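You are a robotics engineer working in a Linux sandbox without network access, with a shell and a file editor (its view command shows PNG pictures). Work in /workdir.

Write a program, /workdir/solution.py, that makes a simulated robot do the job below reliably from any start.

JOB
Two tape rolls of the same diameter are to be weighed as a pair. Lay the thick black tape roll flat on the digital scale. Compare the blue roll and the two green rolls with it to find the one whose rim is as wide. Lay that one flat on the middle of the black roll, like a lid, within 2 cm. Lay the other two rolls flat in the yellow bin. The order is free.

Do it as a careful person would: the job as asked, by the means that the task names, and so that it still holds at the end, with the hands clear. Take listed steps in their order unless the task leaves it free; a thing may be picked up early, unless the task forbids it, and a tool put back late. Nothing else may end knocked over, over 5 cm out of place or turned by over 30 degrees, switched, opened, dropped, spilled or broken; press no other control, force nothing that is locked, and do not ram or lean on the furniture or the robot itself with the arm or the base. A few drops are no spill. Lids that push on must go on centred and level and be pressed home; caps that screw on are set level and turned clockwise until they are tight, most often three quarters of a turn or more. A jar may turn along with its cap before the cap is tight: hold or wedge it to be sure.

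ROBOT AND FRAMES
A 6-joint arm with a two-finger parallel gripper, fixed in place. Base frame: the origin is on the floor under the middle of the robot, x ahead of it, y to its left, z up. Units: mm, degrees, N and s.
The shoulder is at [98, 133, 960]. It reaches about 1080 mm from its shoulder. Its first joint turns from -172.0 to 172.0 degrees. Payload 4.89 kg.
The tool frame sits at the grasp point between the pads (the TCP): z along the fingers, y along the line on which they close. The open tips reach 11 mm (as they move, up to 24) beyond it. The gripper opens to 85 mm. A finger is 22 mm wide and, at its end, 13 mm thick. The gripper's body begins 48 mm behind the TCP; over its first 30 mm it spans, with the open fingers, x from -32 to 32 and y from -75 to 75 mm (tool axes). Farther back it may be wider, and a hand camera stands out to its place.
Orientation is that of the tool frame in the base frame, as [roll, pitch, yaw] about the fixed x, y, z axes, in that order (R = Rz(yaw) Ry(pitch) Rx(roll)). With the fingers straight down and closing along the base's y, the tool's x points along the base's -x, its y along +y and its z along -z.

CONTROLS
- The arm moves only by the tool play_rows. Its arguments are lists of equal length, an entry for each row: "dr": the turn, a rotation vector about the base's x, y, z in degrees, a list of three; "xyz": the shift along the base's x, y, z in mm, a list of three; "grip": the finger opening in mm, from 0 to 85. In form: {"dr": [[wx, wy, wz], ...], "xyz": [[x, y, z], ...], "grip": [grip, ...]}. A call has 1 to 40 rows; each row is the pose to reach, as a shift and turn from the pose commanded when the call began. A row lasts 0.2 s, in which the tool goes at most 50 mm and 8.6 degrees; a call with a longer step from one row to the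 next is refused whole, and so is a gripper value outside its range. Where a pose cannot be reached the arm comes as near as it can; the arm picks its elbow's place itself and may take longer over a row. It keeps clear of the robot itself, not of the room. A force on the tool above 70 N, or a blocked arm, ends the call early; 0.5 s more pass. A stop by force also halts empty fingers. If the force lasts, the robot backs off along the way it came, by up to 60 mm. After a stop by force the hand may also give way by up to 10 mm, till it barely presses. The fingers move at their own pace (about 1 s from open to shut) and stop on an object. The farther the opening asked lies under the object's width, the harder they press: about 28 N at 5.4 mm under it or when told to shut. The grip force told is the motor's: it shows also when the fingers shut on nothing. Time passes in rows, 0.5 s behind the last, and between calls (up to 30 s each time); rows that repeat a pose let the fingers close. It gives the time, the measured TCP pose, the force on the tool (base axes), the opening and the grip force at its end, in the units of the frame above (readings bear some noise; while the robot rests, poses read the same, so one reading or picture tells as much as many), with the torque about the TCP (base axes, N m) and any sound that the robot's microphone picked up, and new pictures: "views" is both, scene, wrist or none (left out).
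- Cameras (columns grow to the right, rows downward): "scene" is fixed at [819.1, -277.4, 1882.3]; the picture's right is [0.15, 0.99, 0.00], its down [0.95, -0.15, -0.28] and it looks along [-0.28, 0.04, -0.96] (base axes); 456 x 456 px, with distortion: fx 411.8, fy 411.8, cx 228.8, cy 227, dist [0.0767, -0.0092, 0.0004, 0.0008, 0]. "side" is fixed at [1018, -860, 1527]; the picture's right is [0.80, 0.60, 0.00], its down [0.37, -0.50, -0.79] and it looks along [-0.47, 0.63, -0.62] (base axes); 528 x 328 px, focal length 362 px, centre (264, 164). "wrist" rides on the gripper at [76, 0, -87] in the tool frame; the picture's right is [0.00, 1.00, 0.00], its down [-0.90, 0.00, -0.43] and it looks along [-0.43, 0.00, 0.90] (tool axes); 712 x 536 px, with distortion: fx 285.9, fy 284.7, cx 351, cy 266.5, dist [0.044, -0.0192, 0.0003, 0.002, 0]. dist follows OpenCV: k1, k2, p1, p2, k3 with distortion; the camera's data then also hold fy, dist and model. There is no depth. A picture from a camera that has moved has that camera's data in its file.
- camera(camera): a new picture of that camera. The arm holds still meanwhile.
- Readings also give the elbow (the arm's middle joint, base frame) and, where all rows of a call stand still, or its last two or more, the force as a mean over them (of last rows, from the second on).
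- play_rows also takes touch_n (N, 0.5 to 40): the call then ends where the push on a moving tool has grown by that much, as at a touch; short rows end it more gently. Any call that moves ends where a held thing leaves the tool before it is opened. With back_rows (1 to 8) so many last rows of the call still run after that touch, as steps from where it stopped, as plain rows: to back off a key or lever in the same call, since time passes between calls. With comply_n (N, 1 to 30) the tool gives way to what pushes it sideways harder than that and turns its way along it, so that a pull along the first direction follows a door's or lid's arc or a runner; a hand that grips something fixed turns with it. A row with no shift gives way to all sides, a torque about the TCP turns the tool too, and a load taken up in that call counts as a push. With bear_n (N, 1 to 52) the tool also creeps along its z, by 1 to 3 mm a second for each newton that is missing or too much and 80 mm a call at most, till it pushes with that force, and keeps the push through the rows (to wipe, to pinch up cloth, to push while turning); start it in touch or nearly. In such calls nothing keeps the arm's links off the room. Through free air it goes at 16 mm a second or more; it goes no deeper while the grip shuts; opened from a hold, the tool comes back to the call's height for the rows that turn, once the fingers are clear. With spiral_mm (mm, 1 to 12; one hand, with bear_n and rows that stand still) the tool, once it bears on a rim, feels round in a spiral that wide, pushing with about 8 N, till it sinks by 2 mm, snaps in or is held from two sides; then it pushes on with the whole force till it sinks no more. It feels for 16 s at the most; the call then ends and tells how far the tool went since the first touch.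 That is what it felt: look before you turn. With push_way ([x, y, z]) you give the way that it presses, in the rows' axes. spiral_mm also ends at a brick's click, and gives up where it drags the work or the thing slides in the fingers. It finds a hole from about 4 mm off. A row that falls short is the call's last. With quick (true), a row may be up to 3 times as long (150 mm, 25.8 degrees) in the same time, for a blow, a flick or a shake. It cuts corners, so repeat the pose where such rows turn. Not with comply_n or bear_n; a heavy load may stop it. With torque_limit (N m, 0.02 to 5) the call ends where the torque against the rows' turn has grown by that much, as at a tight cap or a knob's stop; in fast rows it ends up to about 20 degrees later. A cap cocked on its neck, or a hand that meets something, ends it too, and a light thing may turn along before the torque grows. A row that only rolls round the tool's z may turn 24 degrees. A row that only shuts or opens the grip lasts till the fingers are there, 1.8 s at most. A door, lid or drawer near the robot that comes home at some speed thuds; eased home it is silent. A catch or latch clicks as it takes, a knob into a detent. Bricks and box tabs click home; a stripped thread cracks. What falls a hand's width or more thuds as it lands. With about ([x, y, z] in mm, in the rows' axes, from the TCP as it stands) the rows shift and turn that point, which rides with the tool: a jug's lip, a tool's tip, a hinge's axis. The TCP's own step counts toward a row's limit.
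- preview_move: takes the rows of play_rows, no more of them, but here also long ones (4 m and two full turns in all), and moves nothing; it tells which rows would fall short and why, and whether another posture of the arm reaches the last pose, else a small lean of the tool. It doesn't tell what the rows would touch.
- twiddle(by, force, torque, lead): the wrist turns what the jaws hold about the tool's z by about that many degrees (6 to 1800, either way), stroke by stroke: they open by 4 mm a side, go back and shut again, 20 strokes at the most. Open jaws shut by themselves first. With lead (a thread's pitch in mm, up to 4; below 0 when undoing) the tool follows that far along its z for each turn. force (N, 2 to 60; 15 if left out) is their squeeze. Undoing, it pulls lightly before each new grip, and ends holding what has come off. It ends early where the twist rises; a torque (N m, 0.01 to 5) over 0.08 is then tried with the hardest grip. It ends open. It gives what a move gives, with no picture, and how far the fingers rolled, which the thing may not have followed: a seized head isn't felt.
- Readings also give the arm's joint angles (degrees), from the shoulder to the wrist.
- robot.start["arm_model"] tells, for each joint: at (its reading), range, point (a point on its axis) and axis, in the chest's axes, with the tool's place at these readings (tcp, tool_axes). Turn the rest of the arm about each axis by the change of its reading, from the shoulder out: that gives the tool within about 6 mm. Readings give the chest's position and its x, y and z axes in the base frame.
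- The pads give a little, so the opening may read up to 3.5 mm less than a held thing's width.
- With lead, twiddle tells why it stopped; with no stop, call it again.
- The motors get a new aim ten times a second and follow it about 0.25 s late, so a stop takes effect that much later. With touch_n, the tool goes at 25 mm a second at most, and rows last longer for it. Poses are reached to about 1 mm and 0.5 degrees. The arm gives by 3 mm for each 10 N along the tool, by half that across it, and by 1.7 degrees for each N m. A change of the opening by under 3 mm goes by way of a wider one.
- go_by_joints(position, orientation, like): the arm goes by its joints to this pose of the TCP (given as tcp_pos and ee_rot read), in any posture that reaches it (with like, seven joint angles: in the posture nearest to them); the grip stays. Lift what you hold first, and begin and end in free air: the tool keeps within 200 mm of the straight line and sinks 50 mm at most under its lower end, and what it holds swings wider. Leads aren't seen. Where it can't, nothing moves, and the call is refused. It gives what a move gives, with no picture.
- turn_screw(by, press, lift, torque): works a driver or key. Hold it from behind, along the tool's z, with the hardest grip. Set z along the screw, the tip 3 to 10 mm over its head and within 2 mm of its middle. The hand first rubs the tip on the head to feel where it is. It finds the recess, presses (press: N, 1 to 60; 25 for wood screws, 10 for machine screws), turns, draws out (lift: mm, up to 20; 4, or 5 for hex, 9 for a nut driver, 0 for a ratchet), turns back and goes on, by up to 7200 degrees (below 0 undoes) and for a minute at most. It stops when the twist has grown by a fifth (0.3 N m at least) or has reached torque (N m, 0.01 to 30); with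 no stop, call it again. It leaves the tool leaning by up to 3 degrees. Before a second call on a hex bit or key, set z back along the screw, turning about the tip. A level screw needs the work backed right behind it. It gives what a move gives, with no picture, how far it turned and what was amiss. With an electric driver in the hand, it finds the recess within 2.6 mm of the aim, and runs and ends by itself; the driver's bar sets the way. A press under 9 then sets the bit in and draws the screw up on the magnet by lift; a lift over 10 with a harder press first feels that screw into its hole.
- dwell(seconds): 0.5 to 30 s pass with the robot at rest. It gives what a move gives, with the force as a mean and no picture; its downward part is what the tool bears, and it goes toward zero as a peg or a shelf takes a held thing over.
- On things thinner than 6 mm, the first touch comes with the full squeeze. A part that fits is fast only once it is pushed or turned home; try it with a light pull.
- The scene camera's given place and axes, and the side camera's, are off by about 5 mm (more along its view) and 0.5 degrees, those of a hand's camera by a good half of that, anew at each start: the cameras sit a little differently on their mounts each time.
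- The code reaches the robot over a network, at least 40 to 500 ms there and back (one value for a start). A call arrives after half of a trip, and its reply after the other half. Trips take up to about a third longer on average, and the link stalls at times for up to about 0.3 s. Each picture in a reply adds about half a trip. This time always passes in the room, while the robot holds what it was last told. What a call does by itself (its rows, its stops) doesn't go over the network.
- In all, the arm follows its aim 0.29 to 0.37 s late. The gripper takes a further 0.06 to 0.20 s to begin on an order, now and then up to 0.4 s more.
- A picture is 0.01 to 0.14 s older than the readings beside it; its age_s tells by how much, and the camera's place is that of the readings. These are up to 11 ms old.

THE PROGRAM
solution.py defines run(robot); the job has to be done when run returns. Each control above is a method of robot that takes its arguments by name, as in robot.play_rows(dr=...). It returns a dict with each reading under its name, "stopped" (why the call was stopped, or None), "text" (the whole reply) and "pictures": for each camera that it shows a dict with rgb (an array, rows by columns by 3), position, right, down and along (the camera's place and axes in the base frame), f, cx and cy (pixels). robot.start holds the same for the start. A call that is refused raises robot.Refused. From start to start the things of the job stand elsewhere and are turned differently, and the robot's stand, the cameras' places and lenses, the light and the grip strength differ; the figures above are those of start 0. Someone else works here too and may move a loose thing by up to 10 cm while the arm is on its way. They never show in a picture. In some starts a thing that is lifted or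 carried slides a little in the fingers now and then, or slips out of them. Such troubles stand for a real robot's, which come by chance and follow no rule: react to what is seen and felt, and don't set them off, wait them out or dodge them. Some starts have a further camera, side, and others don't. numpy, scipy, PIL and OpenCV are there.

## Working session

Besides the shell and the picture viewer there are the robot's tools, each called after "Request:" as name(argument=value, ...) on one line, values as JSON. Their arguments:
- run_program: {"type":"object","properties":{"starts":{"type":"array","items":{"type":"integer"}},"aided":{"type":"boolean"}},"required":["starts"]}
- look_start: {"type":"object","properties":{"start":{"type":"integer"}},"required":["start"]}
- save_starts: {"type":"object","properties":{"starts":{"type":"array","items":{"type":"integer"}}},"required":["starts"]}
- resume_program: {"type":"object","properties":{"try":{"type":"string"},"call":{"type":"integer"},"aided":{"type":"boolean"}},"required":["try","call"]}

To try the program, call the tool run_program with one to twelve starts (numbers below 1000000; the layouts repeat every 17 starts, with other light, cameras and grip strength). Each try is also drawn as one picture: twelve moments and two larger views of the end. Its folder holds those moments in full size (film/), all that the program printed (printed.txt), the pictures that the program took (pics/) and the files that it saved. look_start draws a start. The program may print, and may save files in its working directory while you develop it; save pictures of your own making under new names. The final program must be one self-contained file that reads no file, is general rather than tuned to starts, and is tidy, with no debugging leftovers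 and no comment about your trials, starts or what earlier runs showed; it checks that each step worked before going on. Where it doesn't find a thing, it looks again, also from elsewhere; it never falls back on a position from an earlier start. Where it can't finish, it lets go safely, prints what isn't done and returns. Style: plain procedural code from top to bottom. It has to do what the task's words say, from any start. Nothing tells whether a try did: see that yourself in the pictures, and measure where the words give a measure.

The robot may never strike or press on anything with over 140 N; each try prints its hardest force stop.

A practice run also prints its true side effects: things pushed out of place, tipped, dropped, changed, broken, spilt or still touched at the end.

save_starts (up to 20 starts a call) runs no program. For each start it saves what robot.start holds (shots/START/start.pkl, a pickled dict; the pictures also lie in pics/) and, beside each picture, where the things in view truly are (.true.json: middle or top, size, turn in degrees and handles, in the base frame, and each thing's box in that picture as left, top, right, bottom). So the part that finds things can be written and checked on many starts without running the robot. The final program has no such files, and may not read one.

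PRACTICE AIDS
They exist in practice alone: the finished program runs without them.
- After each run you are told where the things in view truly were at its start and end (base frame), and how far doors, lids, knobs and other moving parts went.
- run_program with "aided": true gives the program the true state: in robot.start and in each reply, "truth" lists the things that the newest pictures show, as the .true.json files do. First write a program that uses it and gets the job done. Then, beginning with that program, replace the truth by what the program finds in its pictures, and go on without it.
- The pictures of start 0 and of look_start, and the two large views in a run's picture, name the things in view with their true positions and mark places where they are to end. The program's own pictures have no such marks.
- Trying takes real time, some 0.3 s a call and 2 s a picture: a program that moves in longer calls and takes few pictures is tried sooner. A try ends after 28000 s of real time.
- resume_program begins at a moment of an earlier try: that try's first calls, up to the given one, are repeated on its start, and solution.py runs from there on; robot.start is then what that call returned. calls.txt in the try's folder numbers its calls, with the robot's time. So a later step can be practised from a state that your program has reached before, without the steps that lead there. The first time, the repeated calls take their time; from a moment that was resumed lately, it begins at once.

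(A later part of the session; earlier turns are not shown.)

```bash
cd /workdir && ls && wc -l src/*.py && cat mk.sh && cat src/a_head.py src/b_pics.py
```

```text
__pycache__
dev
mk.sh
pics
runs
shots
solution.py
src
start0
  108 src/a_head.py
  302 src/b_pics.py
  157 src/c_arm.py
  175 src/d_world.py
  170 src/e_plan.py
  175 src/f_job.py
 1087 total
#!/bin/bash
cd /workdir
if [ "$1" = final ]; then cat src/[a-z]_*.py | grep -v '"DEBUG' > solution.py
elif [ "$1" = chaos ]; then (cat src/[a-z]_*.py; echo "CHAOS = $2"; cat dev/chaos.py dev/wrap.py) > solution.py
else cat src/[a-z]_*.py dev/wrap.py > solution.py; fi
python3 -m py_compile solution.py
"""Weighs two tape rolls of the same diameter as a pair and lays the other two in the bin.

All places are in the base frame, in mm and degrees. The hand's attitude is given by two angles:
yaw, the bearing of its camera side, and lean, by which that side is raised.
"""

import itertools
import warnings

import cv2
import numpy as np
from scipy.ndimage import binary_dilation, distance_transform_edt, map_coordinates
from scipy.optimize import least_squares
from scipy.spatial.distance import cdist
from scipy.spatial.transform import Rotation

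COLOURS = ("black", "blue", "green", "green")
ROUGH_BENCH = 850.0                     # only a level to begin the search on; the bench is measured
CARRY_HEIGHT = 135.0                    # of the lowest point of hand and load, over the bench
TOLERANCE = {"scale": 20.0, "black roll": 10.0}
ATTEMPTS = 20
TOUCH = 5.0

BIN_RIM = np.array([79.0, 121.5])       # half width and half length, outside
BIN_INSIDE = np.array([71.0, 113.5])
BIN_HEIGHT = 110.0
BIN_FLOOR = 4.0
SCALE_TOP = np.array([85.0, 110.0])     # half width and half length
SCALE_HEIGHT = 18.0
SCALE_BUTTON = np.array([55.0, -87.0])  # from the scale's middle, in its own axes
SCALE_PAN = np.array([0.0, 18.0])

UP = np.array([0.0, 0.0, 1.0])
OPEN = 85.0
CARDBOARD = 3.2                         # thickness of a roll's core
CAMERA_PLACE = np.array([76.0, 0.0, -87.0])
CAMERA_AXES = np.array([[0.0, 1.0, 0.0], [-0.903, 0.0, -0.43], [-0.43, 0.0, 0.903]])
YAWS = np.arange(-100.0, 380, 5)
BIN_LEANS = {14: 0, 11: 0.3, 17: 0.6, 8: 1.5, 20: 2.5, 5: 7, 24: 7, 34: 15, -12: 15}     # leans and their costs
STACK_LEANS = {0: 0, 8: 1, -8: 1, 16: 2, 24: 4, 32: 6}


class Setback(Exception):
    """A step did not work out and has to be begun again."""


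# ---------------------------------------------------------------- geometry

def ramp(value, low, high):
    return np.clip((value - low) / (high - low), 0.0, 1.0)


def length(vectors):
    return np.linalg.norm(vectors, axis=-1)


def unit(degrees):
    angle = np.radians(degrees)
    return np.stack([np.cos(angle), np.sin(angle)], -1)


def bearing(vectors):
    return np.degrees(np.arctan2(vectors[..., 1], vectors[..., 0]))


def at_height(xy, z):
    xy = np.asarray(xy, float)
    return np.concatenate([xy, np.broadcast_to(z, xy.shape[:-1])[..., None]], -1)


def tilt(axis):
    return np.degrees(np.arctan2(length(axis[:2]), axis[2]))


def grid(middle, half, step):
    steps = np.arange(-int(half / step), int(half / step) + 1) * step
    return np.stack(np.meshgrid(middle[0] + steps, middle[1] + steps, indexing="ij"), -1)


def to_base(thing, local):
    return thing["xy"] + local @ unit(thing["yaw"] + np.array([0.0, 90.0]))


def to_local(thing, xy):
    return (xy - thing["xy"]) @ unit(thing["yaw"] + np.array([0.0, 90.0])).T


def on_level(eye, points, z):
    """Where the rays from the eye through the points meet the level z."""
    return eye + (points - eye) * (z - eye[..., 2:]) / (points[..., 2:] - eye[..., 2:])


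def fit_circle(points, tolerance):
    """The circle through most of the points: its middle, its radius and which points are on it."""
    mean = points.mean(0)
    design = np.c_[2 * (points - mean), np.ones(len(points))]
    square = length(points - mean) ** 2
    picks = np.random.default_rng(0).integers(len(points), size=(80, 3))
    fits = np.einsum("nij,nj->ni", np.linalg.pinv(design[picks]), square[picks])
    for _ in range(3):
        radii = np.sqrt(np.abs(fits[:, 2] + length(fits[:, :2]) ** 2))
        off = np.abs(length(points - mean - fits[:, None, :2]) - radii[:, None])
        best = np.argmin(np.minimum(off, tolerance).sum(1))
        middle, radius, on = fits[best, :2] + mean, radii[best], off[best] < tolerance
        fits = np.linalg.lstsq(design[on], square[on], rcond=None)[0][None]
    return middle, radius, on


# ---------------------------------------------------------------- pictures

def make_view(picture, mount=np.zeros(6)):
    """A white-balanced picture with its camera, corrected by the mount's shift and turn."""
    rgb = picture["rgb"].astype(np.float32)
    some = rgb.reshape(-1, 3)[::7]
    some = some[some.min(1) >= 0.4 * np.percentile(some.min(1), 97)]
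    low, high = np.percentile(some.min(1), [40, 88])
    white = np.median(some[(some.min(1) >= low) & (some.min(1) <= high)], axis=0)
    axes = np.array([picture["right"], picture["down"], picture["along"]], float)
    return {"picture": picture,
            "image": rgb / np.maximum(white, 1.0),
            "eye": picture["position"] + mount[:3] @ axes,
            "axes": Rotation.from_rotvec(mount[3:], degrees=True).as_matrix().T @ axes,
            "focal": np.array([picture["f"], picture.get("fy", picture["f"])]),
            "middle": np.array([picture["cx"], picture["cy"]]),
            "dist": picture.get("dist", np.zeros(5))}


def project(view, points):
    local = (points - view["eye"]) @ view["axes"].T
    depth = np.maximum(local[..., 2], 1.0)
    x, y = local[..., 0] / depth, local[..., 1] / depth
    k1, k2, p1, p2, k3 = view["dist"]
    rr = np.minimum(x * x + y * y, 2.6)
    gain = 1 + rr * (k1 + rr * (k2 + rr * k3))
    bent = np.stack([x * gain + 2 * p1 * x * y + p2 * (rr + 2 * x * x),
                     y * gain + 2 * p2 * x * y + p1 * (rr + 2 * y * y)], -1)
    return bent * view["focal"] + view["middle"]


def sample(view, points, image=None):
    """What the picture shows at a table of points; NaN where they are outside it."""
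    pixels = np.clip(project(view, points), -99, 9999).astype(np.float32)
    return cv2.remap(view["image"] if image is None else image, pixels, None, cv2.INTER_LINEAR,
                     borderMode=cv2.BORDER_CONSTANT, borderValue=(np.nan,) * 4)


def coolness(rgb):
    return (rgb[..., 1:].max(-1) - rgb[..., 0]) / (rgb.max(-1) + 0.03)


def warmth(rgb):
    return (rgb[..., 0] - rgb[..., 2]) / (rgb.max(-1) + 0.01)


def yellowness(rgb):
    return np.maximum(rgb[..., :2].min(-1) - rgb[..., 2], 0)


def tape_mask(rgb):
    dark = ramp(rgb.max(-1), 0.68, 0.54) * ramp(warmth(rgb), 0.3, 0.18)
    return np.nan_to_num(np.maximum(dark, ramp(coolness(rgb), 0.06, 0.16))).astype(np.float32)


def steepest(profiles, steps, either_way=False):
    """Place and slope of the steepest rise in each row of profiles."""
    slope = cv2.GaussianBlur(np.gradient(profiles, axis=1), (7, 1), 0)
    slope = np.nan_to_num(np.abs(slope) if either_way else slope, nan=-1)
    peak = np.clip(slope.argmax(1), 1, len(steps) - 2)
    before, top, after = (slope[np.arange(len(slope)), peak + k] for k in (-1, 0, 1))
    shift = np.clip(0.5 * (before - after) / np.minimum(before - 2 * top + after, -1e-9), -1, 1)
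    step = steps[1] - steps[0]
    return steps[peak] + shift * step, np.where((top >= before) & (top >= after), top, 0) / step


# ---------------------------------------------------------------- finding the rolls

def along_spokes(view, middle, spokes, radii, z):
    return sample(view, at_height(middle + spokes[:, None] * radii[:, None], z))


def rough_core_edge(view, middle, spokes, core, z):
    """On each spoke, the radius from which the tape's colour holds."""
    steps = core * np.linspace(0.6, 1.7, 56)
    rgb = along_spokes(view, middle, spokes, steps, z)
    tape = np.nanmedian(rgb[:, 26:34].reshape(-1, 3), axis=0)
    shade = np.clip(rgb @ tape / (tape @ tape), 0.65, 1.35 if tape.mean() < 0.45 else 1.0)[..., None]
    unlike = np.abs(rgb - shade * tape).max(-1) + 0.7 * np.maximum(warmth(rgb) - max(warmth(tape), -0.45), 0)
    unlike = ramp(np.nan_to_num(unlike, nan=0.16), 0.08, 0.24)
    fall = np.stack([unlike[:, i - 3:i].mean(1) - unlike[:, i:i + 12].mean(1) for i in range(3, 42)], 1)
    return steps[3 + fall.argmax(1)], fall.max(1) > 0.4


def measure_ring(view, middle, core, z):
    """Fits the circle between a roll's tape and its cardboard core, as it shows on the level z."""
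    spokes = unit(np.arange(0, 360, 5.0))
    pixel = length(at_height(middle, z) - view["eye"]) / view["focal"][0]
    for rough in (True, True, False, False):
        if rough:
            radii, good = rough_core_edge(view, middle, spokes, core, z)
            radii = radii - 0.5 * pixel
        else:
            steps = core + np.linspace(-1, 1, 21) * (1.6 + 0.7 * pixel)
            radii, slope = steepest(-along_spokes(view, middle, spokes, steps, z)[..., 0], steps)
            good = slope * max(pixel, 0.8) > 0.03
        if good.sum() < 30:
            return None
        tolerance = (1.2 if rough else 0.5) + 0.3 * pixel
        edge = middle + spokes[good] * radii[good, None]
        middle, core, on = fit_circle(edge, tolerance)
        if on.sum() < 30 or not 14 < core < 110:
            return None

    spokes = spokes[good][on]
    steps = core + np.array([-CARDBOARD / 2, 0.14 * core, 0.24 * core])
    shades = np.nanmedian(along_spokes(view, middle, spokes, steps, z), axis=0)
    card, tape = shades[0], shades[1:].mean(0)
    if not (tape_mask(tape) > 0.5 and card[0] > tape[0] + 0.08 and warmth(card) > warmth(tape) + 0.04):
        return None
    colour = "black" if coolness(tape) < 0.14 else "blue" if tape[2] > tape[1] else "green"

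    rim = np.nan
    far_side = spokes[spokes @ (middle - view["eye"][:2]) > 0]
    if len(far_side) > 8:
        steps = core * np.linspace(1.15, 2.1, 80)
        unlike = np.abs(along_spokes(view, middle, far_side, steps, z) - tape).max(-1)
        rim = np.median(steepest(np.minimum(unlike, 0.5), steps)[0])
    return {"colour": colour, "point": at_height(middle, z), "core": core, "rim": rim,
            "edge": at_height(edge[on], z), "cover": len(spokes) / 72, "view": view}


def find_rings(view, middle, half, z):
    """The top faces of all flat-lying rolls in a square, as they show on the level z."""
    step = 2.0
    cells = grid(middle, half, step)
    mask = tape_mask(sample(view, at_height(cells, z)))
    best, size = np.zeros_like(mask), np.zeros_like(mask)
    for core in 15 * 1.09 ** np.arange(19):
        radius = length(grid((0, 0), 1.4 * core, step)) / core
        tape, hole = (radius > 1.05) & (radius < 1.33), (radius > 0.68) & (radius < 0.95)
        score = cv2.filter2D(mask, -1, tape / tape.sum() - hole / hole.sum())
        size[score > best] = core
        best = np.maximum(best, score)
    peaks = np.argwhere((best > 0.36) & (best == cv2.dilate(best, np.ones((15, 15)))))
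    rings = []
    for i, j in sorted(peaks, key=lambda peak: -best[tuple(peak)])[:25]:
        ring = measure_ring(view, cells[i, j], size[i, j], z)
        if ring and all(length(ring["point"] - other["point"]) > ring["core"] for other in rings):
            rings.append(ring)
    return rings


def ring_place(ring, core):
    """Where the top face is, if the core truly has this radius."""
    eye = ring["view"]["eye"]
    return eye + (ring["point"] - eye) * core / ring["core"]


def triangulate(rings, core):
    """The middle and the upward axis of the top face that these rings show."""
    eyes = np.concatenate([np.broadcast_to(ring["view"]["eye"], ring["edge"].shape) for ring in rings])
    rays = np.concatenate([ring["edge"] for ring in rings]) - eyes

    def misfit(x):
        axis = np.r_[x[3:], 1.0]
        hits = eyes + rays * ((x[:3] - eyes) @ axis / (rays @ axis))[:, None]
        return np.r_[length(hits - x[:3]) - core, 2 * x[3:]]

    x = least_squares(misfit, np.r_[ring_place(rings[0], core), 0, 0], loss="soft_l1", f_scale=0.4).x
    return x[:3], np.r_[x[3:], 1.0] / length(np.r_[x[3:], 1.0])


def foot_level(view, roll):
    """The level at which the roll's side ends on the bench, where the view shows that side."""
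    toward = view["eye"][:2] - roll["top"][:2]
    if length(toward) < roll["rim"] + 100:
        return np.nan
    depths = np.linspace(8, 70, 63)
    side = at_height(roll["top"][:2] + roll["rim"] * unit(bearing(toward) + np.linspace(-30, 30, 13)), roll["top"][2])
    rgb = sample(view, side[:, None] - depths[:, None] * UP)
    depth, slope = steepest(np.minimum(rgb[..., 0], 0.8), depths)
    return roll["top"][2] - np.median(depth[slope > 0.02]) if (slope > 0.02).sum() > 6 else np.nan


def group(rings, belong_together):
    groups = []
    for ring in rings:
        home = next((g for g in groups if g[-1]["colour"] == ring["colour"] and belong_together(g[-1], ring)), None)
        if home is None:
            groups.append([ring])
        else:
            home.append(ring)
    return groups


def adjust(groups):
    """Solves for the hand camera's mount error together with each roll's top and core radius."""
    owner = np.concatenate([[k] * len(rings) for k, rings in enumerate(groups)])
    rings = sum(groups, [])
    eyes, axes = (np.array([ring["view"][key] for ring in rings]) for key in ("eye", "axes"))
    points, cores, cover = (np.array([ring[key] for ring in rings]) for key in ("point", "core", "cover"))
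    rays = np.einsum("nij,nj->ni", axes, points - eyes)

    def misfit(x):
        turned = rays @ Rotation.from_rotvec(x[3:6], degrees=True).as_matrix().T
        eye, ray = eyes + x[:3] @ axes, np.einsum("ni,nij->nj", turned, axes)
        tops = x[6:].reshape(-1, 4)[owner]
        scale = (tops[:, 2] - eye[:, 2]) / ray[:, 2]
        off = np.c_[(eye + ray * scale[:, None] - tops[:, :3])[:, :2], cores * scale - tops[:, 3]]
        return np.r_[x[:3] / 6, x[3:6] / 0.6, (off * cover[:, None] ** 2).ravel() / 0.4]

    guess = np.concatenate([np.zeros(6)] + [np.r_[g[-1]["point"], g[-1]["core"]] for g in groups])
    fit = least_squares(misfit, least_squares(misfit, guess, loss="soft_l1").x, loss="cauchy", f_scale=2)
    return fit.x[:6], fit.x[6:].reshape(-1, 4), length(fit.fun[6:].reshape(-1, 3)) * 0.4


# ---------------------------------------------------------------- finding the bin and the scale

def bin_evidence(rgb, step):
    """For each cell, how well the rim of an unturned bin fits around it."""
    yellow = np.nan_to_num(yellowness(rgb))
    sides = []
    for axis, sign in itertools.product((0, 1), (-1, 1)):
        fall = ramp(-sign * np.gradient(yellow, axis=axis), 0.02, 0.1)
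        sides.append(side_mean(fall, BIN_RIM, axis, sign, step))
    inside = cv2.blur(ramp(yellow, 0.1, 0.25), tuple(int(2 * half / step) for half in BIN_INSIDE[::-1]))
    return np.mean(sides, axis=0) * np.minimum(inside / 0.7, 1)


def scale_evidence(rgb, step):
    """For each cell, how well an unturned scale fits: outline, dark button and a bare pan."""
    grey = np.log(rgb.mean(-1) + 0.1)
    slopes = np.nan_to_num(np.abs(np.gradient(grey)))
    sides = [side_mean(ramp(slopes[axis] - slopes[1 - axis], 0.003, 0.025), SCALE_TOP, axis, sign, step)
             for axis, sign in itertools.product((0, 1), (-1, 1))]
    clutter = np.nan_to_num(ramp(slopes.max(0), 0.03, 0.06) + ramp(np.ptp(rgb, axis=-1), 0.18, 0.3), nan=0.3)
    clutter = cv2.blur((clutter + np.nan_to_num(ramp(grey, -1.0, -1.4))).astype(np.float32), (int(130 / step),) * 2)
    grey = np.nan_to_num(grey)
    spot = cv2.blur(grey, (int(14 / step),) * 2)
    around = cv2.blur(grey, (int(34 / step),) * 2)
    button = cv2.dilate(ramp(around - spot, 0.05, 0.2), np.ones((3, 3)))
    return (0.7 * np.mean(sides, axis=0) + 0.3 * shifted(button, SCALE_BUTTON / step)
            - 1.5 * shifted(clutter, SCALE_PAN / step))


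def shifted(image, offset):
    return np.roll(image, -np.round(offset).astype(int), axis=(0, 1))


def side_mean(image, half, axis, sign, step):
    """For each cell, the mean of the image along one side of a rectangle around it."""
    along = int(2 * (half[1 - axis] - 15) / step)
    mean = cv2.blur(cv2.dilate(image, np.ones((2, 2))), (along, 1) if axis == 0 else (1, along))
    return shifted(mean, np.eye(2)[axis] * sign * half[axis] / step)


def search_outline(view, middle, half, z, evidence):
    """The place and turn in a square at which the evidence for a thing with its top at z is best."""
    step = 3.0
    cells = grid(middle, half, step)
    rgb = sample(view, at_height(cells, z))
    centre = len(cells) // 2
    best = {"score": -np.inf}
    for yaw in range(0, 360, 4):
        turn = cv2.getRotationMatrix2D((centre, centre), -yaw, 1.0)
        score = evidence(cv2.warpAffine(rgb, turn, rgb.shape[:2], borderValue=(np.nan,) * 4), step)
        if score.max() > best["score"]:
            cell = np.array(np.unravel_index(score.argmax(), score.shape))
            xy = to_base({"xy": np.asarray(middle), "yaw": yaw}, (cell - centre) * step)
            best = {"xy": xy, "yaw": float(yaw), "top": z, "score": score.max()}
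    return best


def fit_outline(views, thing, name):
    """Fits the bin's mouth or the scale's top to the edges near it; None where too little shows."""
    half = BIN_INSIDE if name == "bin" else SCALE_TOP
    normals = np.repeat([[-1.0, 0.0], [1.0, 0.0], [0.0, -1.0], [0.0, 1.0]], 20, axis=0)
    along = np.abs(normals[:, ::-1]) * (half - 22) * np.tile(np.linspace(-1, 1, 20), 4)[:, None]
    places = normals * half + along
    for reach in (16.0, 8.0, 5.0):
        steps = np.linspace(-reach, reach, 33)
        lines = at_height(to_base(thing, places[:, None] + normals[:, None] * steps[:, None]), thing["top"])
        points, index = [], []
        for view in views:
            rgb = sample(view, lines)
            good = np.nan_to_num(rgb.max(-1))[:, [0, -1]].min(1) > 0.22
            if name == "bin":
                off, slope = steepest(rgb[..., 1] * ramp(yellowness(rgb), 0.1, 0.3), steps)
                good &= (slope > 0.015) & (yellowness(rgb[:, 0]) > 0.2)
            else:
                off, slope = steepest(np.log(rgb.mean(-1) + 0.1), steps, either_way=True)
                good &= slope > 0.008
            points.extend(to_base(thing, places + normals * off[:, None])[good])
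            index.extend(np.flatnonzero(good))
        if len(index) < 16:
            return None
        start = np.r_[thing["xy"], thing["yaw"]]

        def misfit(x):
            local = to_local({"xy": x[:2], "yaw": x[2]}, np.array(points))
            return np.r_[((local - places[index]) * normals[index]).sum(1), 0.03 * (x - start)]

        x = least_squares(misfit, start, loss="cauchy", f_scale=reach / 5).x
        thing = {"xy": x[:2], "yaw": x[2], "top": thing["top"]}
    on = np.abs(misfit(x)[:-3]) < (1.8 if name == "bin" else 2.5)
    counts = np.bincount(np.array(index)[on] // 20, minlength=4)
    if on.mean() < 0.55 or min(counts[:2].sum(), counts[2:].sum()) < 6:
        return None
    return thing
```

```bash
cd /workdir && cat src/c_arm.py src/d_world.py
```

```text
# ---------------------------------------------------------------- the arm

def tool_axes(yaw, lean):
    """The tool's x, y and z as columns."""
    yaw, lean = np.broadcast_arrays(yaw, lean)
    heading, slant = unit(yaw), unit(lean)
    x = at_height(heading * slant[..., :1], slant[..., 1])
    z = at_height(heading * slant[..., 1:], -slant[..., 0])
    return np.stack([x, np.cross(z, x), z], -1)


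def make_arm(robot):
    """The arm's state, with the lengths of its links taken from its model."""
    model = robot.start["arm_model"]
    points, axes = np.array(model["point"]), np.array(model["axis"])
    arm = {"robot": robot, "mount": np.zeros(6), "grip": OPEN, "bench": ROUGH_BENCH, "hold": None,
           "root": points[0] + robot.start["chest position"],
           "span": length(np.cross(points[[3, 4]] - points[[1, 3]], axes[1])).sum(),
           "aside": (points[5] - points[0]) @ axes[1],
           "wrist": length(np.cross(points[6] - points[5], axes[6])),
           "hand": (model["tcp"] - points[5]) @ axes[6]}
    take_readings(arm, robot.start)
    arm["home"] = (arm["tcp"], arm["yaw"], arm["lean"])
    return arm


def take_readings(arm, reply):
    turn = Rotation.from_euler("xyz", reply["ee_rot"], degrees=True)
    side = turn.as_matrix()[:, 0]
    wound = reply["joint angles"][0] + 180 - reply["joint angles"][-1]
    arm.update(tcp=np.array(reply["tcp_pos"], float), turn=turn, width=reply["grip_width"],
               yaw=wound + (bearing(side) - wound + 180) % 360 - 180, lean=np.degrees(np.arcsin(side[2])))


def posture(arm, tcp, yaw, lean):
    """How far the arm is stretched (1: straight) and how far its last joint is rolled."""
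    along = tool_axes(yaw, lean)[..., 2]
    wrist = tcp - arm["hand"] * along - arm["root"]
    swing = bearing(wrist) - np.degrees(np.arcsin(np.minimum(arm["aside"] / length(wrist[..., :2]), 1)))
    shoulder = at_height(unit(swing + 90), 0.0)
    link = np.cross(along, shoulder)
    forearm_end = wrist - arm["wrist"] * link / length(link)[..., None] - arm["aside"] * shoulder
    return length(forearm_end) / arm["span"], swing + 180 - yaw


def reachable(arm, tcp, yaw, lean):
    stretch, roll = posture(arm, tcp, yaw, lean)
    return (stretch < 0.99) & (stretch > 0.35) & (np.abs(roll) < 162)


def pulled_in(arm, tcp, yaw, lean):
    """The nearest place toward the robot that the arm reaches."""
    places = tcp - np.arange(0.0, 400)[:, None] * at_height(unit(bearing(tcp - arm["root"])), 0.0)
    return places[np.argmax(posture(arm, places, yaw, lean)[0] < 0.992)]


def play(arm, poses, **options):
    """Runs through poses of (tcp, yaw, lean) in one call and returns the reply."""
    turns = [Rotation.from_matrix(tool_axes(yaw, lean)) * arm["turn"].inv() for _, yaw, lean in poses]
    reply = arm["robot"].play_rows(dr=[turn.as_rotvec(degrees=True).tolist() for turn in turns],
                                   xyz=[(tcp - arm["tcp"]).tolist() for tcp, _, _ in poses],
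                                   grip=[float(arm["grip"])] * len(poses), **options)
    take_readings(arm, reply)
    if arm["hold"] and (arm["width"] < arm["hold"]["width"] - 7 or "left the tool" in (reply["stopped"] or "")):
        roll = arm["hold"]["roll"]
        roll["top"] = at_height(held_top(arm)[:2], arm["bench"] + roll["height"])
        arm["grip"], arm["hold"] = arm["hold"]["release"], None
        raise Setback(f"the {roll['colour']} roll slipped out of the fingers")
    return reply


def held_top(arm):
    return arm["tcp"] + arm["turn"].apply(arm["hold"]["top"])


def move(arm, tcp, yaw=None, lean=None):
    """Goes straight through free air, starting and stopping gently."""
    start = np.r_[arm["tcp"], arm["yaw"], arm["lean"]]
    way = np.r_[tcp, arm["yaw"] if yaw is None else yaw, arm["lean"] if lean is None else lean] - start
    step, turn = (30.0, 6.5) if arm["hold"] else (42.0, 7.5)
    rows = 1.5 * max(length(way[:3]) / step, length(way[3:]) / turn) + 1
    legs = int(np.ceil(rows / 32))
    for leg in range(legs):
        share = np.linspace(0, 1, int(np.ceil(rows / legs)) + 1)[1:]
        states = start + way * (leg + np.r_[share * share * (3 - 2 * share), 1])[:, None] / legs
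        reply = play(arm, [(pulled_in(arm, state[:3], *state[3:]), *state[3:]) for state in states])
        if reply["stopped"]:
            raise Setback("a move was stopped: " + reply["stopped"])


def rise(arm):
    """Goes straight up until hand and load pass over everything on the bench."""
    below = max(25.0, arm["tcp"][2] - held_top(arm)[2] + arm["hold"]["roll"]["height"]) if arm["hold"] else 25.0
    z = arm["bench"] + CARRY_HEIGHT + below
    if arm["tcp"][2] < z - 5:
        move(arm, at_height(arm["tcp"][:2], z))
    return z


def travel(arm, tcp, yaw, lean):
    """Goes to the place, or to over it if it lies lower than the height for carrying."""
    z = rise(arm)
    move(arm, at_height(tcp[:2], max(tcp[2], z)), yaw, lean)


def feel(arm, tcp, yaw, lean, step):
    """Goes straight to the place, but stops at a touch; tells whether it was stopped."""
    rows = int(np.clip(length(tcp - arm["tcp"]) / step, 2, 38))
    places = np.linspace(arm["tcp"], tcp, rows + 1)[1:]
    reply = play(arm, [(pulled_in(arm, place, yaw, lean), yaw, lean) for place in places], touch_n=TOUCH)
    return bool(reply["stopped"])


def set_grip(arm, opening):
    arm["grip"] = float(np.clip(opening, 0, OPEN))
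    still = [[0.0, 0.0, 0.0]] * 3
    take_readings(arm, arm["robot"].play_rows(dr=still, xyz=still, grip=[arm["grip"]] * 3))


def hand_view(arm):
    return make_view(arm["robot"].camera(camera="wrist")["pictures"]["wrist"], arm["mount"])


def scene_view(arm):
    return make_view(arm["robot"].camera(camera="scene")["pictures"]["scene"])


def look_at(arm, spot, offset=(0.0, 0.0), height=330.0, yaw=None):
    """Brings the hand camera over the spot, shifted by the offset, and takes a picture of it."""
    spot = at_height(spot[:2], arm["bench"])
    yaws, leans, pulls = np.meshgrid(np.arange(-100.0, 380, 10), np.arange(0.0, 36, 5), np.arange(0.0, 500, 20))
    inward = -unit(bearing(spot - arm["root"]))
    eyes = at_height(spot[:2] + offset + pulls[..., None] * inward, spot[2] + height)
    axes = tool_axes(yaws, leans)
    places = eyes - axes @ CAMERA_PLACE
    seen = np.einsum("...i,...ij->...j", spot - eyes, axes) @ CAMERA_AXES.T
    across, down = (np.degrees(np.arctan2(seen[..., k], seen[..., 2])) for k in (0, 1))
    cost = (np.abs(yaws - (arm["yaw"] if yaw is None else yaw)) / 40 + pulls / 15
            + ((down + 17) / 7) ** 2 + (across / 25) ** 2)
    cost[~reachable(arm, places, yaws, leans)] = np.inf
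    best = np.unravel_index(cost.argmin(), cost.shape)
    travel(arm, places[best], yaws[best], leans[best])
    return hand_view(arm)


def look_around(arm, spot):
    """Three pictures of the spot, from different sides."""
    inward = bearing(arm["root"][:2] - spot[:2])
    return [look_at(arm, spot, 100 * unit(inward + turn)) for turn in (0.0, 115.0, -115.0)]


def look_aslant(arm, spot):
    """Two pictures of the spot from low down, which show how tall things are."""
    inward = bearing(arm["root"][:2] - spot[:2])
    return [look_at(arm, spot, 235 * unit(inward + turn), 280) for turn in (-35.0, 45.0)]


# ---------------------------------------------------------------- knowing where things are

def aim_point(view, z):
    return on_level(view["eye"], view["eye"] + view["axes"][2], z)[:2]


def overview(arm):
    """A picture from the scene camera, with the arm out of its way."""
    travel(arm, *arm["home"])
    return scene_view(arm)


def sweep_spots(arm, middle):
    """Spots from which the hand camera covers the work area, the nearest to the middle first."""
    spots = grid(middle, 440, 220).reshape(-1, 2)
    spots = spots[np.abs(length(spots - arm["root"][:2]) - 720) < 260]
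    return spots[np.argsort(length(spots - middle))][:10]


def find_station(arm, world, name, view=None):
    """Finds the bin or the scale: first roughly, then from close above."""
    height, evidence = (BIN_HEIGHT, bin_evidence) if name == "bin" else (SCALE_HEIGHT, scale_evidence)
    z = arm["bench"] + height
    searches = itertools.chain(
        [(view, world["middle"], 600)] if view else [],
        ((overview(arm), world["middle"], 600) for _ in range(1)),
        ((look_at(arm, spot, height=480), spot, 330) for spot in sweep_spots(arm, world["middle"])))
    for wide_view, middle, reach in searches:
        rough = search_outline(wide_view, middle, reach, z, evidence)
        if rough["score"] < 0.72:
            continue
        views = [look_at(arm, rough["xy"], side * unit(rough["yaw"] + 90), 380) for side in (-45, 45)]
        near = search_outline(views[0], rough["xy"], 210, z, evidence)
        for guess in ([near] if near["score"] > 0.8 else []) + [rough]:
            thing = fit_outline(views, guess, name)
            if thing:
                world[name] = thing
                return
    raise Setback(f"the {name} is not found")


def pick_out(groups):
    """Of the groups seen from two places or more, the last seen for each roll of the job."""
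    groups = sorted((g for g in groups if len(g) >= 2), key=lambda g: (-g[-1]["when"], -len(g)))
    return [g for colour in dict.fromkeys(COLOURS)
            for g in [g for g in groups if g[0]["colour"] == colour][:COLOURS.count(colour)]]


def survey(arm, world):
    """Finds and measures the rolls and the bench, and corrects the hand camera's mount on the way."""
    level = ROUGH_BENCH + 25
    scene = overview(arm)
    world["middle"] = aim_point(scene, level)
    spots = [ring["point"][:2] for ring in find_rings(scene, world["middle"], 650, level) if ring["cover"] > 0.6]
    middle = np.mean(spots, axis=0) if spots else world["middle"]
    inward = bearing(arm["root"][:2] - middle)
    views, rings = [], []

    def note(view, spot):
        views.append(view)
        rings.extend(dict(ring, when=len(views)) for ring in find_rings(view, spot, 400, level) if ring["cover"] > 0.6)
        return group(rings, lambda a, b: length(a["point"] - b["point"]) < 15 + 1.2 * a["core"])

    for turn, shift in ((100, 100), (10, 120), (-60, -100), (-140, 110), (-140, -130)):
        groups = note(look_at(arm, middle, shift * unit(inward + turn), 390, inward + turn), middle)
    for spot in itertools.chain(spots, sweep_spots(arm, world["middle"])):
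        sure = [g for g in pick_out(groups) if len(g) >= 3]
        if len(sure) == len(COLOURS):
            break
        if all(length(g[-1]["point"][:2] - spot) > 45 for g in sure):
            for view in look_around(arm, spot):
                groups = note(view, spot)
    groups = pick_out(groups)
    if len(groups) < len(COLOURS):
        raise Setback("not all four rolls are found")

    mount, tops, misfit = adjust(groups)
    print("DEBUG mount", mount.round(2), [len(g) for g in groups], misfit.max().round(2))
    rolls = [{"colour": g[0]["colour"], "top": top[:3], "axis": UP, "core": top[3], "done": False,
              "rim": top[3] * np.nanmedian([ring["rim"] / ring["core"] for ring in g])} for g, top in zip(groups, tops)]
    bench = np.nanmedian([foot_level(make_view(view["picture"], mount), roll) for view in views for roll in rolls])
    if not np.isfinite(bench + sum(roll["rim"] for roll in rolls)):
        raise Setback("the rolls could not be measured")
    for roll in rolls:
        roll["height"] = roll["top"][2] - bench
    arm.update(mount=mount, bench=bench)
    world.update(rolls=rolls, scene=scene)


def sightings(views, roll, spot, half, tilts=(0,)):
    """Top and axis of all rolls like this one that the views show near the spot, the nearest first.

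    A roll that lies aslant is found by tipping the cameras about the spot until it seems level.
    """
    pivot = at_height(spot[:2], roll["top"][2])
    found = []
    for angle in tilts:
        for side in np.linspace(0, 360, int(np.ceil(24 * np.sin(np.radians(angle)) ** 0.7)) or 1, endpoint=False):
            turn = Rotation.from_rotvec(at_height(angle * unit(side), 0.0), degrees=True)
            tipped = [dict(view, eye=pivot + turn.apply(view["eye"] - pivot), axes=turn.apply(view["axes"]))
                      for view in views]
            rings = [dict(ring, place=ring_place(ring, roll["core"])) for view in tipped
                     if view["eye"][2] > pivot[2] + 50 for ring in find_rings(view, pivot, half, pivot[2])]
            rings = [ring for ring in rings if ring["colour"] == roll["colour"] and abs(ring["place"][2] - pivot[2]) < 100]
            for rings in group(rings, lambda a, b: length(a["place"] - b["place"]) < 16):
                top, axis = triangulate(rings, roll["core"])
                found.append({"top": pivot + turn.inv().apply(top - pivot), "axis": turn.inv().apply(axis),
                              "cover": sum(ring["cover"] for ring in rings) / len(views)})
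    found.sort(key=lambda seen: -seen["cover"])
    found = [seen for k, seen in enumerate(found) if all(length(seen["top"] - other["top"]) > 45 for other in found[:k])]
    return sorted(found, key=lambda seen: length(seen["top"][:2] - spot[:2]))


def in_bin(world, xy):
    return bool((np.abs(to_local(world["bin"], xy[:2])) < BIN_INSIDE).all())


def candidates(world, views, roll, spot, half, tilts=(0,)):
    """The sightings that are not known to be of another roll of the same colour."""
    twins = [other["top"] for other in world["rolls"] if other is not roll and other["colour"] == roll["colour"]]
    return [seen for seen in sightings(views, roll, spot, half, tilts)
            if all(length(seen["top"] - twin) > 17 for twin in twins)]


def locate(arm, world, roll):
    """Looks for the roll where it was, then all over the bench; returns close pictures of it."""

    def leads():
        yield roll["top"]
        yield from (seen["top"] for seen in candidates(world, [overview(arm)], roll, world["middle"], 650))
        for spot in sweep_spots(arm, roll["top"][:2]):
            views = [look_at(arm, spot, height=420)]
            yield from (seen["top"] for seen in candidates(world, views, roll, spot, 330, tilts=(0, 25)))

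    for spot in leads():
        for _ in range(3):
            views = look_around(arm, spot)
            found = candidates(world, views, roll, spot, 220)
            if not found or (found[0]["cover"] < 0.6 and length(found[0]["top"][:2] - spot[:2]) < 30):
                found = candidates(world, views, roll, spot, 160, tilts=(0, 14, 28, 42, 56))
            if not found:
                break
            roll.update(top=found[0]["top"], axis=found[0]["axis"])
            print("DEBUG located", roll["colour"], roll["top"].round(1), "tilt %.1f cover %.2f" % (tilt(roll["axis"]), found[0]["cover"]))
            if length(roll["top"][:2] - spot[:2]) < 30:
                return views
            spot = roll["top"]
    raise Setback(f"the {roll['colour']} roll is not found")


def goal_top(arm, world, roll):
    """Where the roll's top is to end; in the bin, only its level counts."""
    if roll["goal"] == "scale":
        return at_height(to_base(world["scale"], SCALE_PAN), world["scale"]["top"] + roll["height"])
    if roll["goal"] == "black roll":
        return world["rolls"][0]["top"] + roll["height"] * UP
    return at_height(world["bin"]["xy"], arm["bench"] + BIN_FLOOR + roll["height"])


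def lies_right(arm, world, roll):
    off = roll["top"] - goal_top(arm, world, roll)
    placed = in_bin(world, roll["top"]) if roll["goal"] == "bin" else length(off[:2]) < TOLERANCE[roll["goal"]]
    return placed and abs(off[2]) < 4 and tilt(roll["axis"]) < 6


def confirm(arm, world, roll):
    """Tells whether one picture from above shows the roll lying right."""
    found = candidates(world, [look_at(arm, roll["top"], height=280)], roll, roll["top"], 130)
    print("DEBUG confirm", roll["colour"], [(s["top"].round(1), tilt(s["axis"]).round(1), round(s["cover"], 2)) for s in found])
    if not found or found[0]["cover"] < 0.8:
        return False
    roll.update(top=found[0]["top"], axis=found[0]["axis"])
    return lies_right(arm, world, roll)
```

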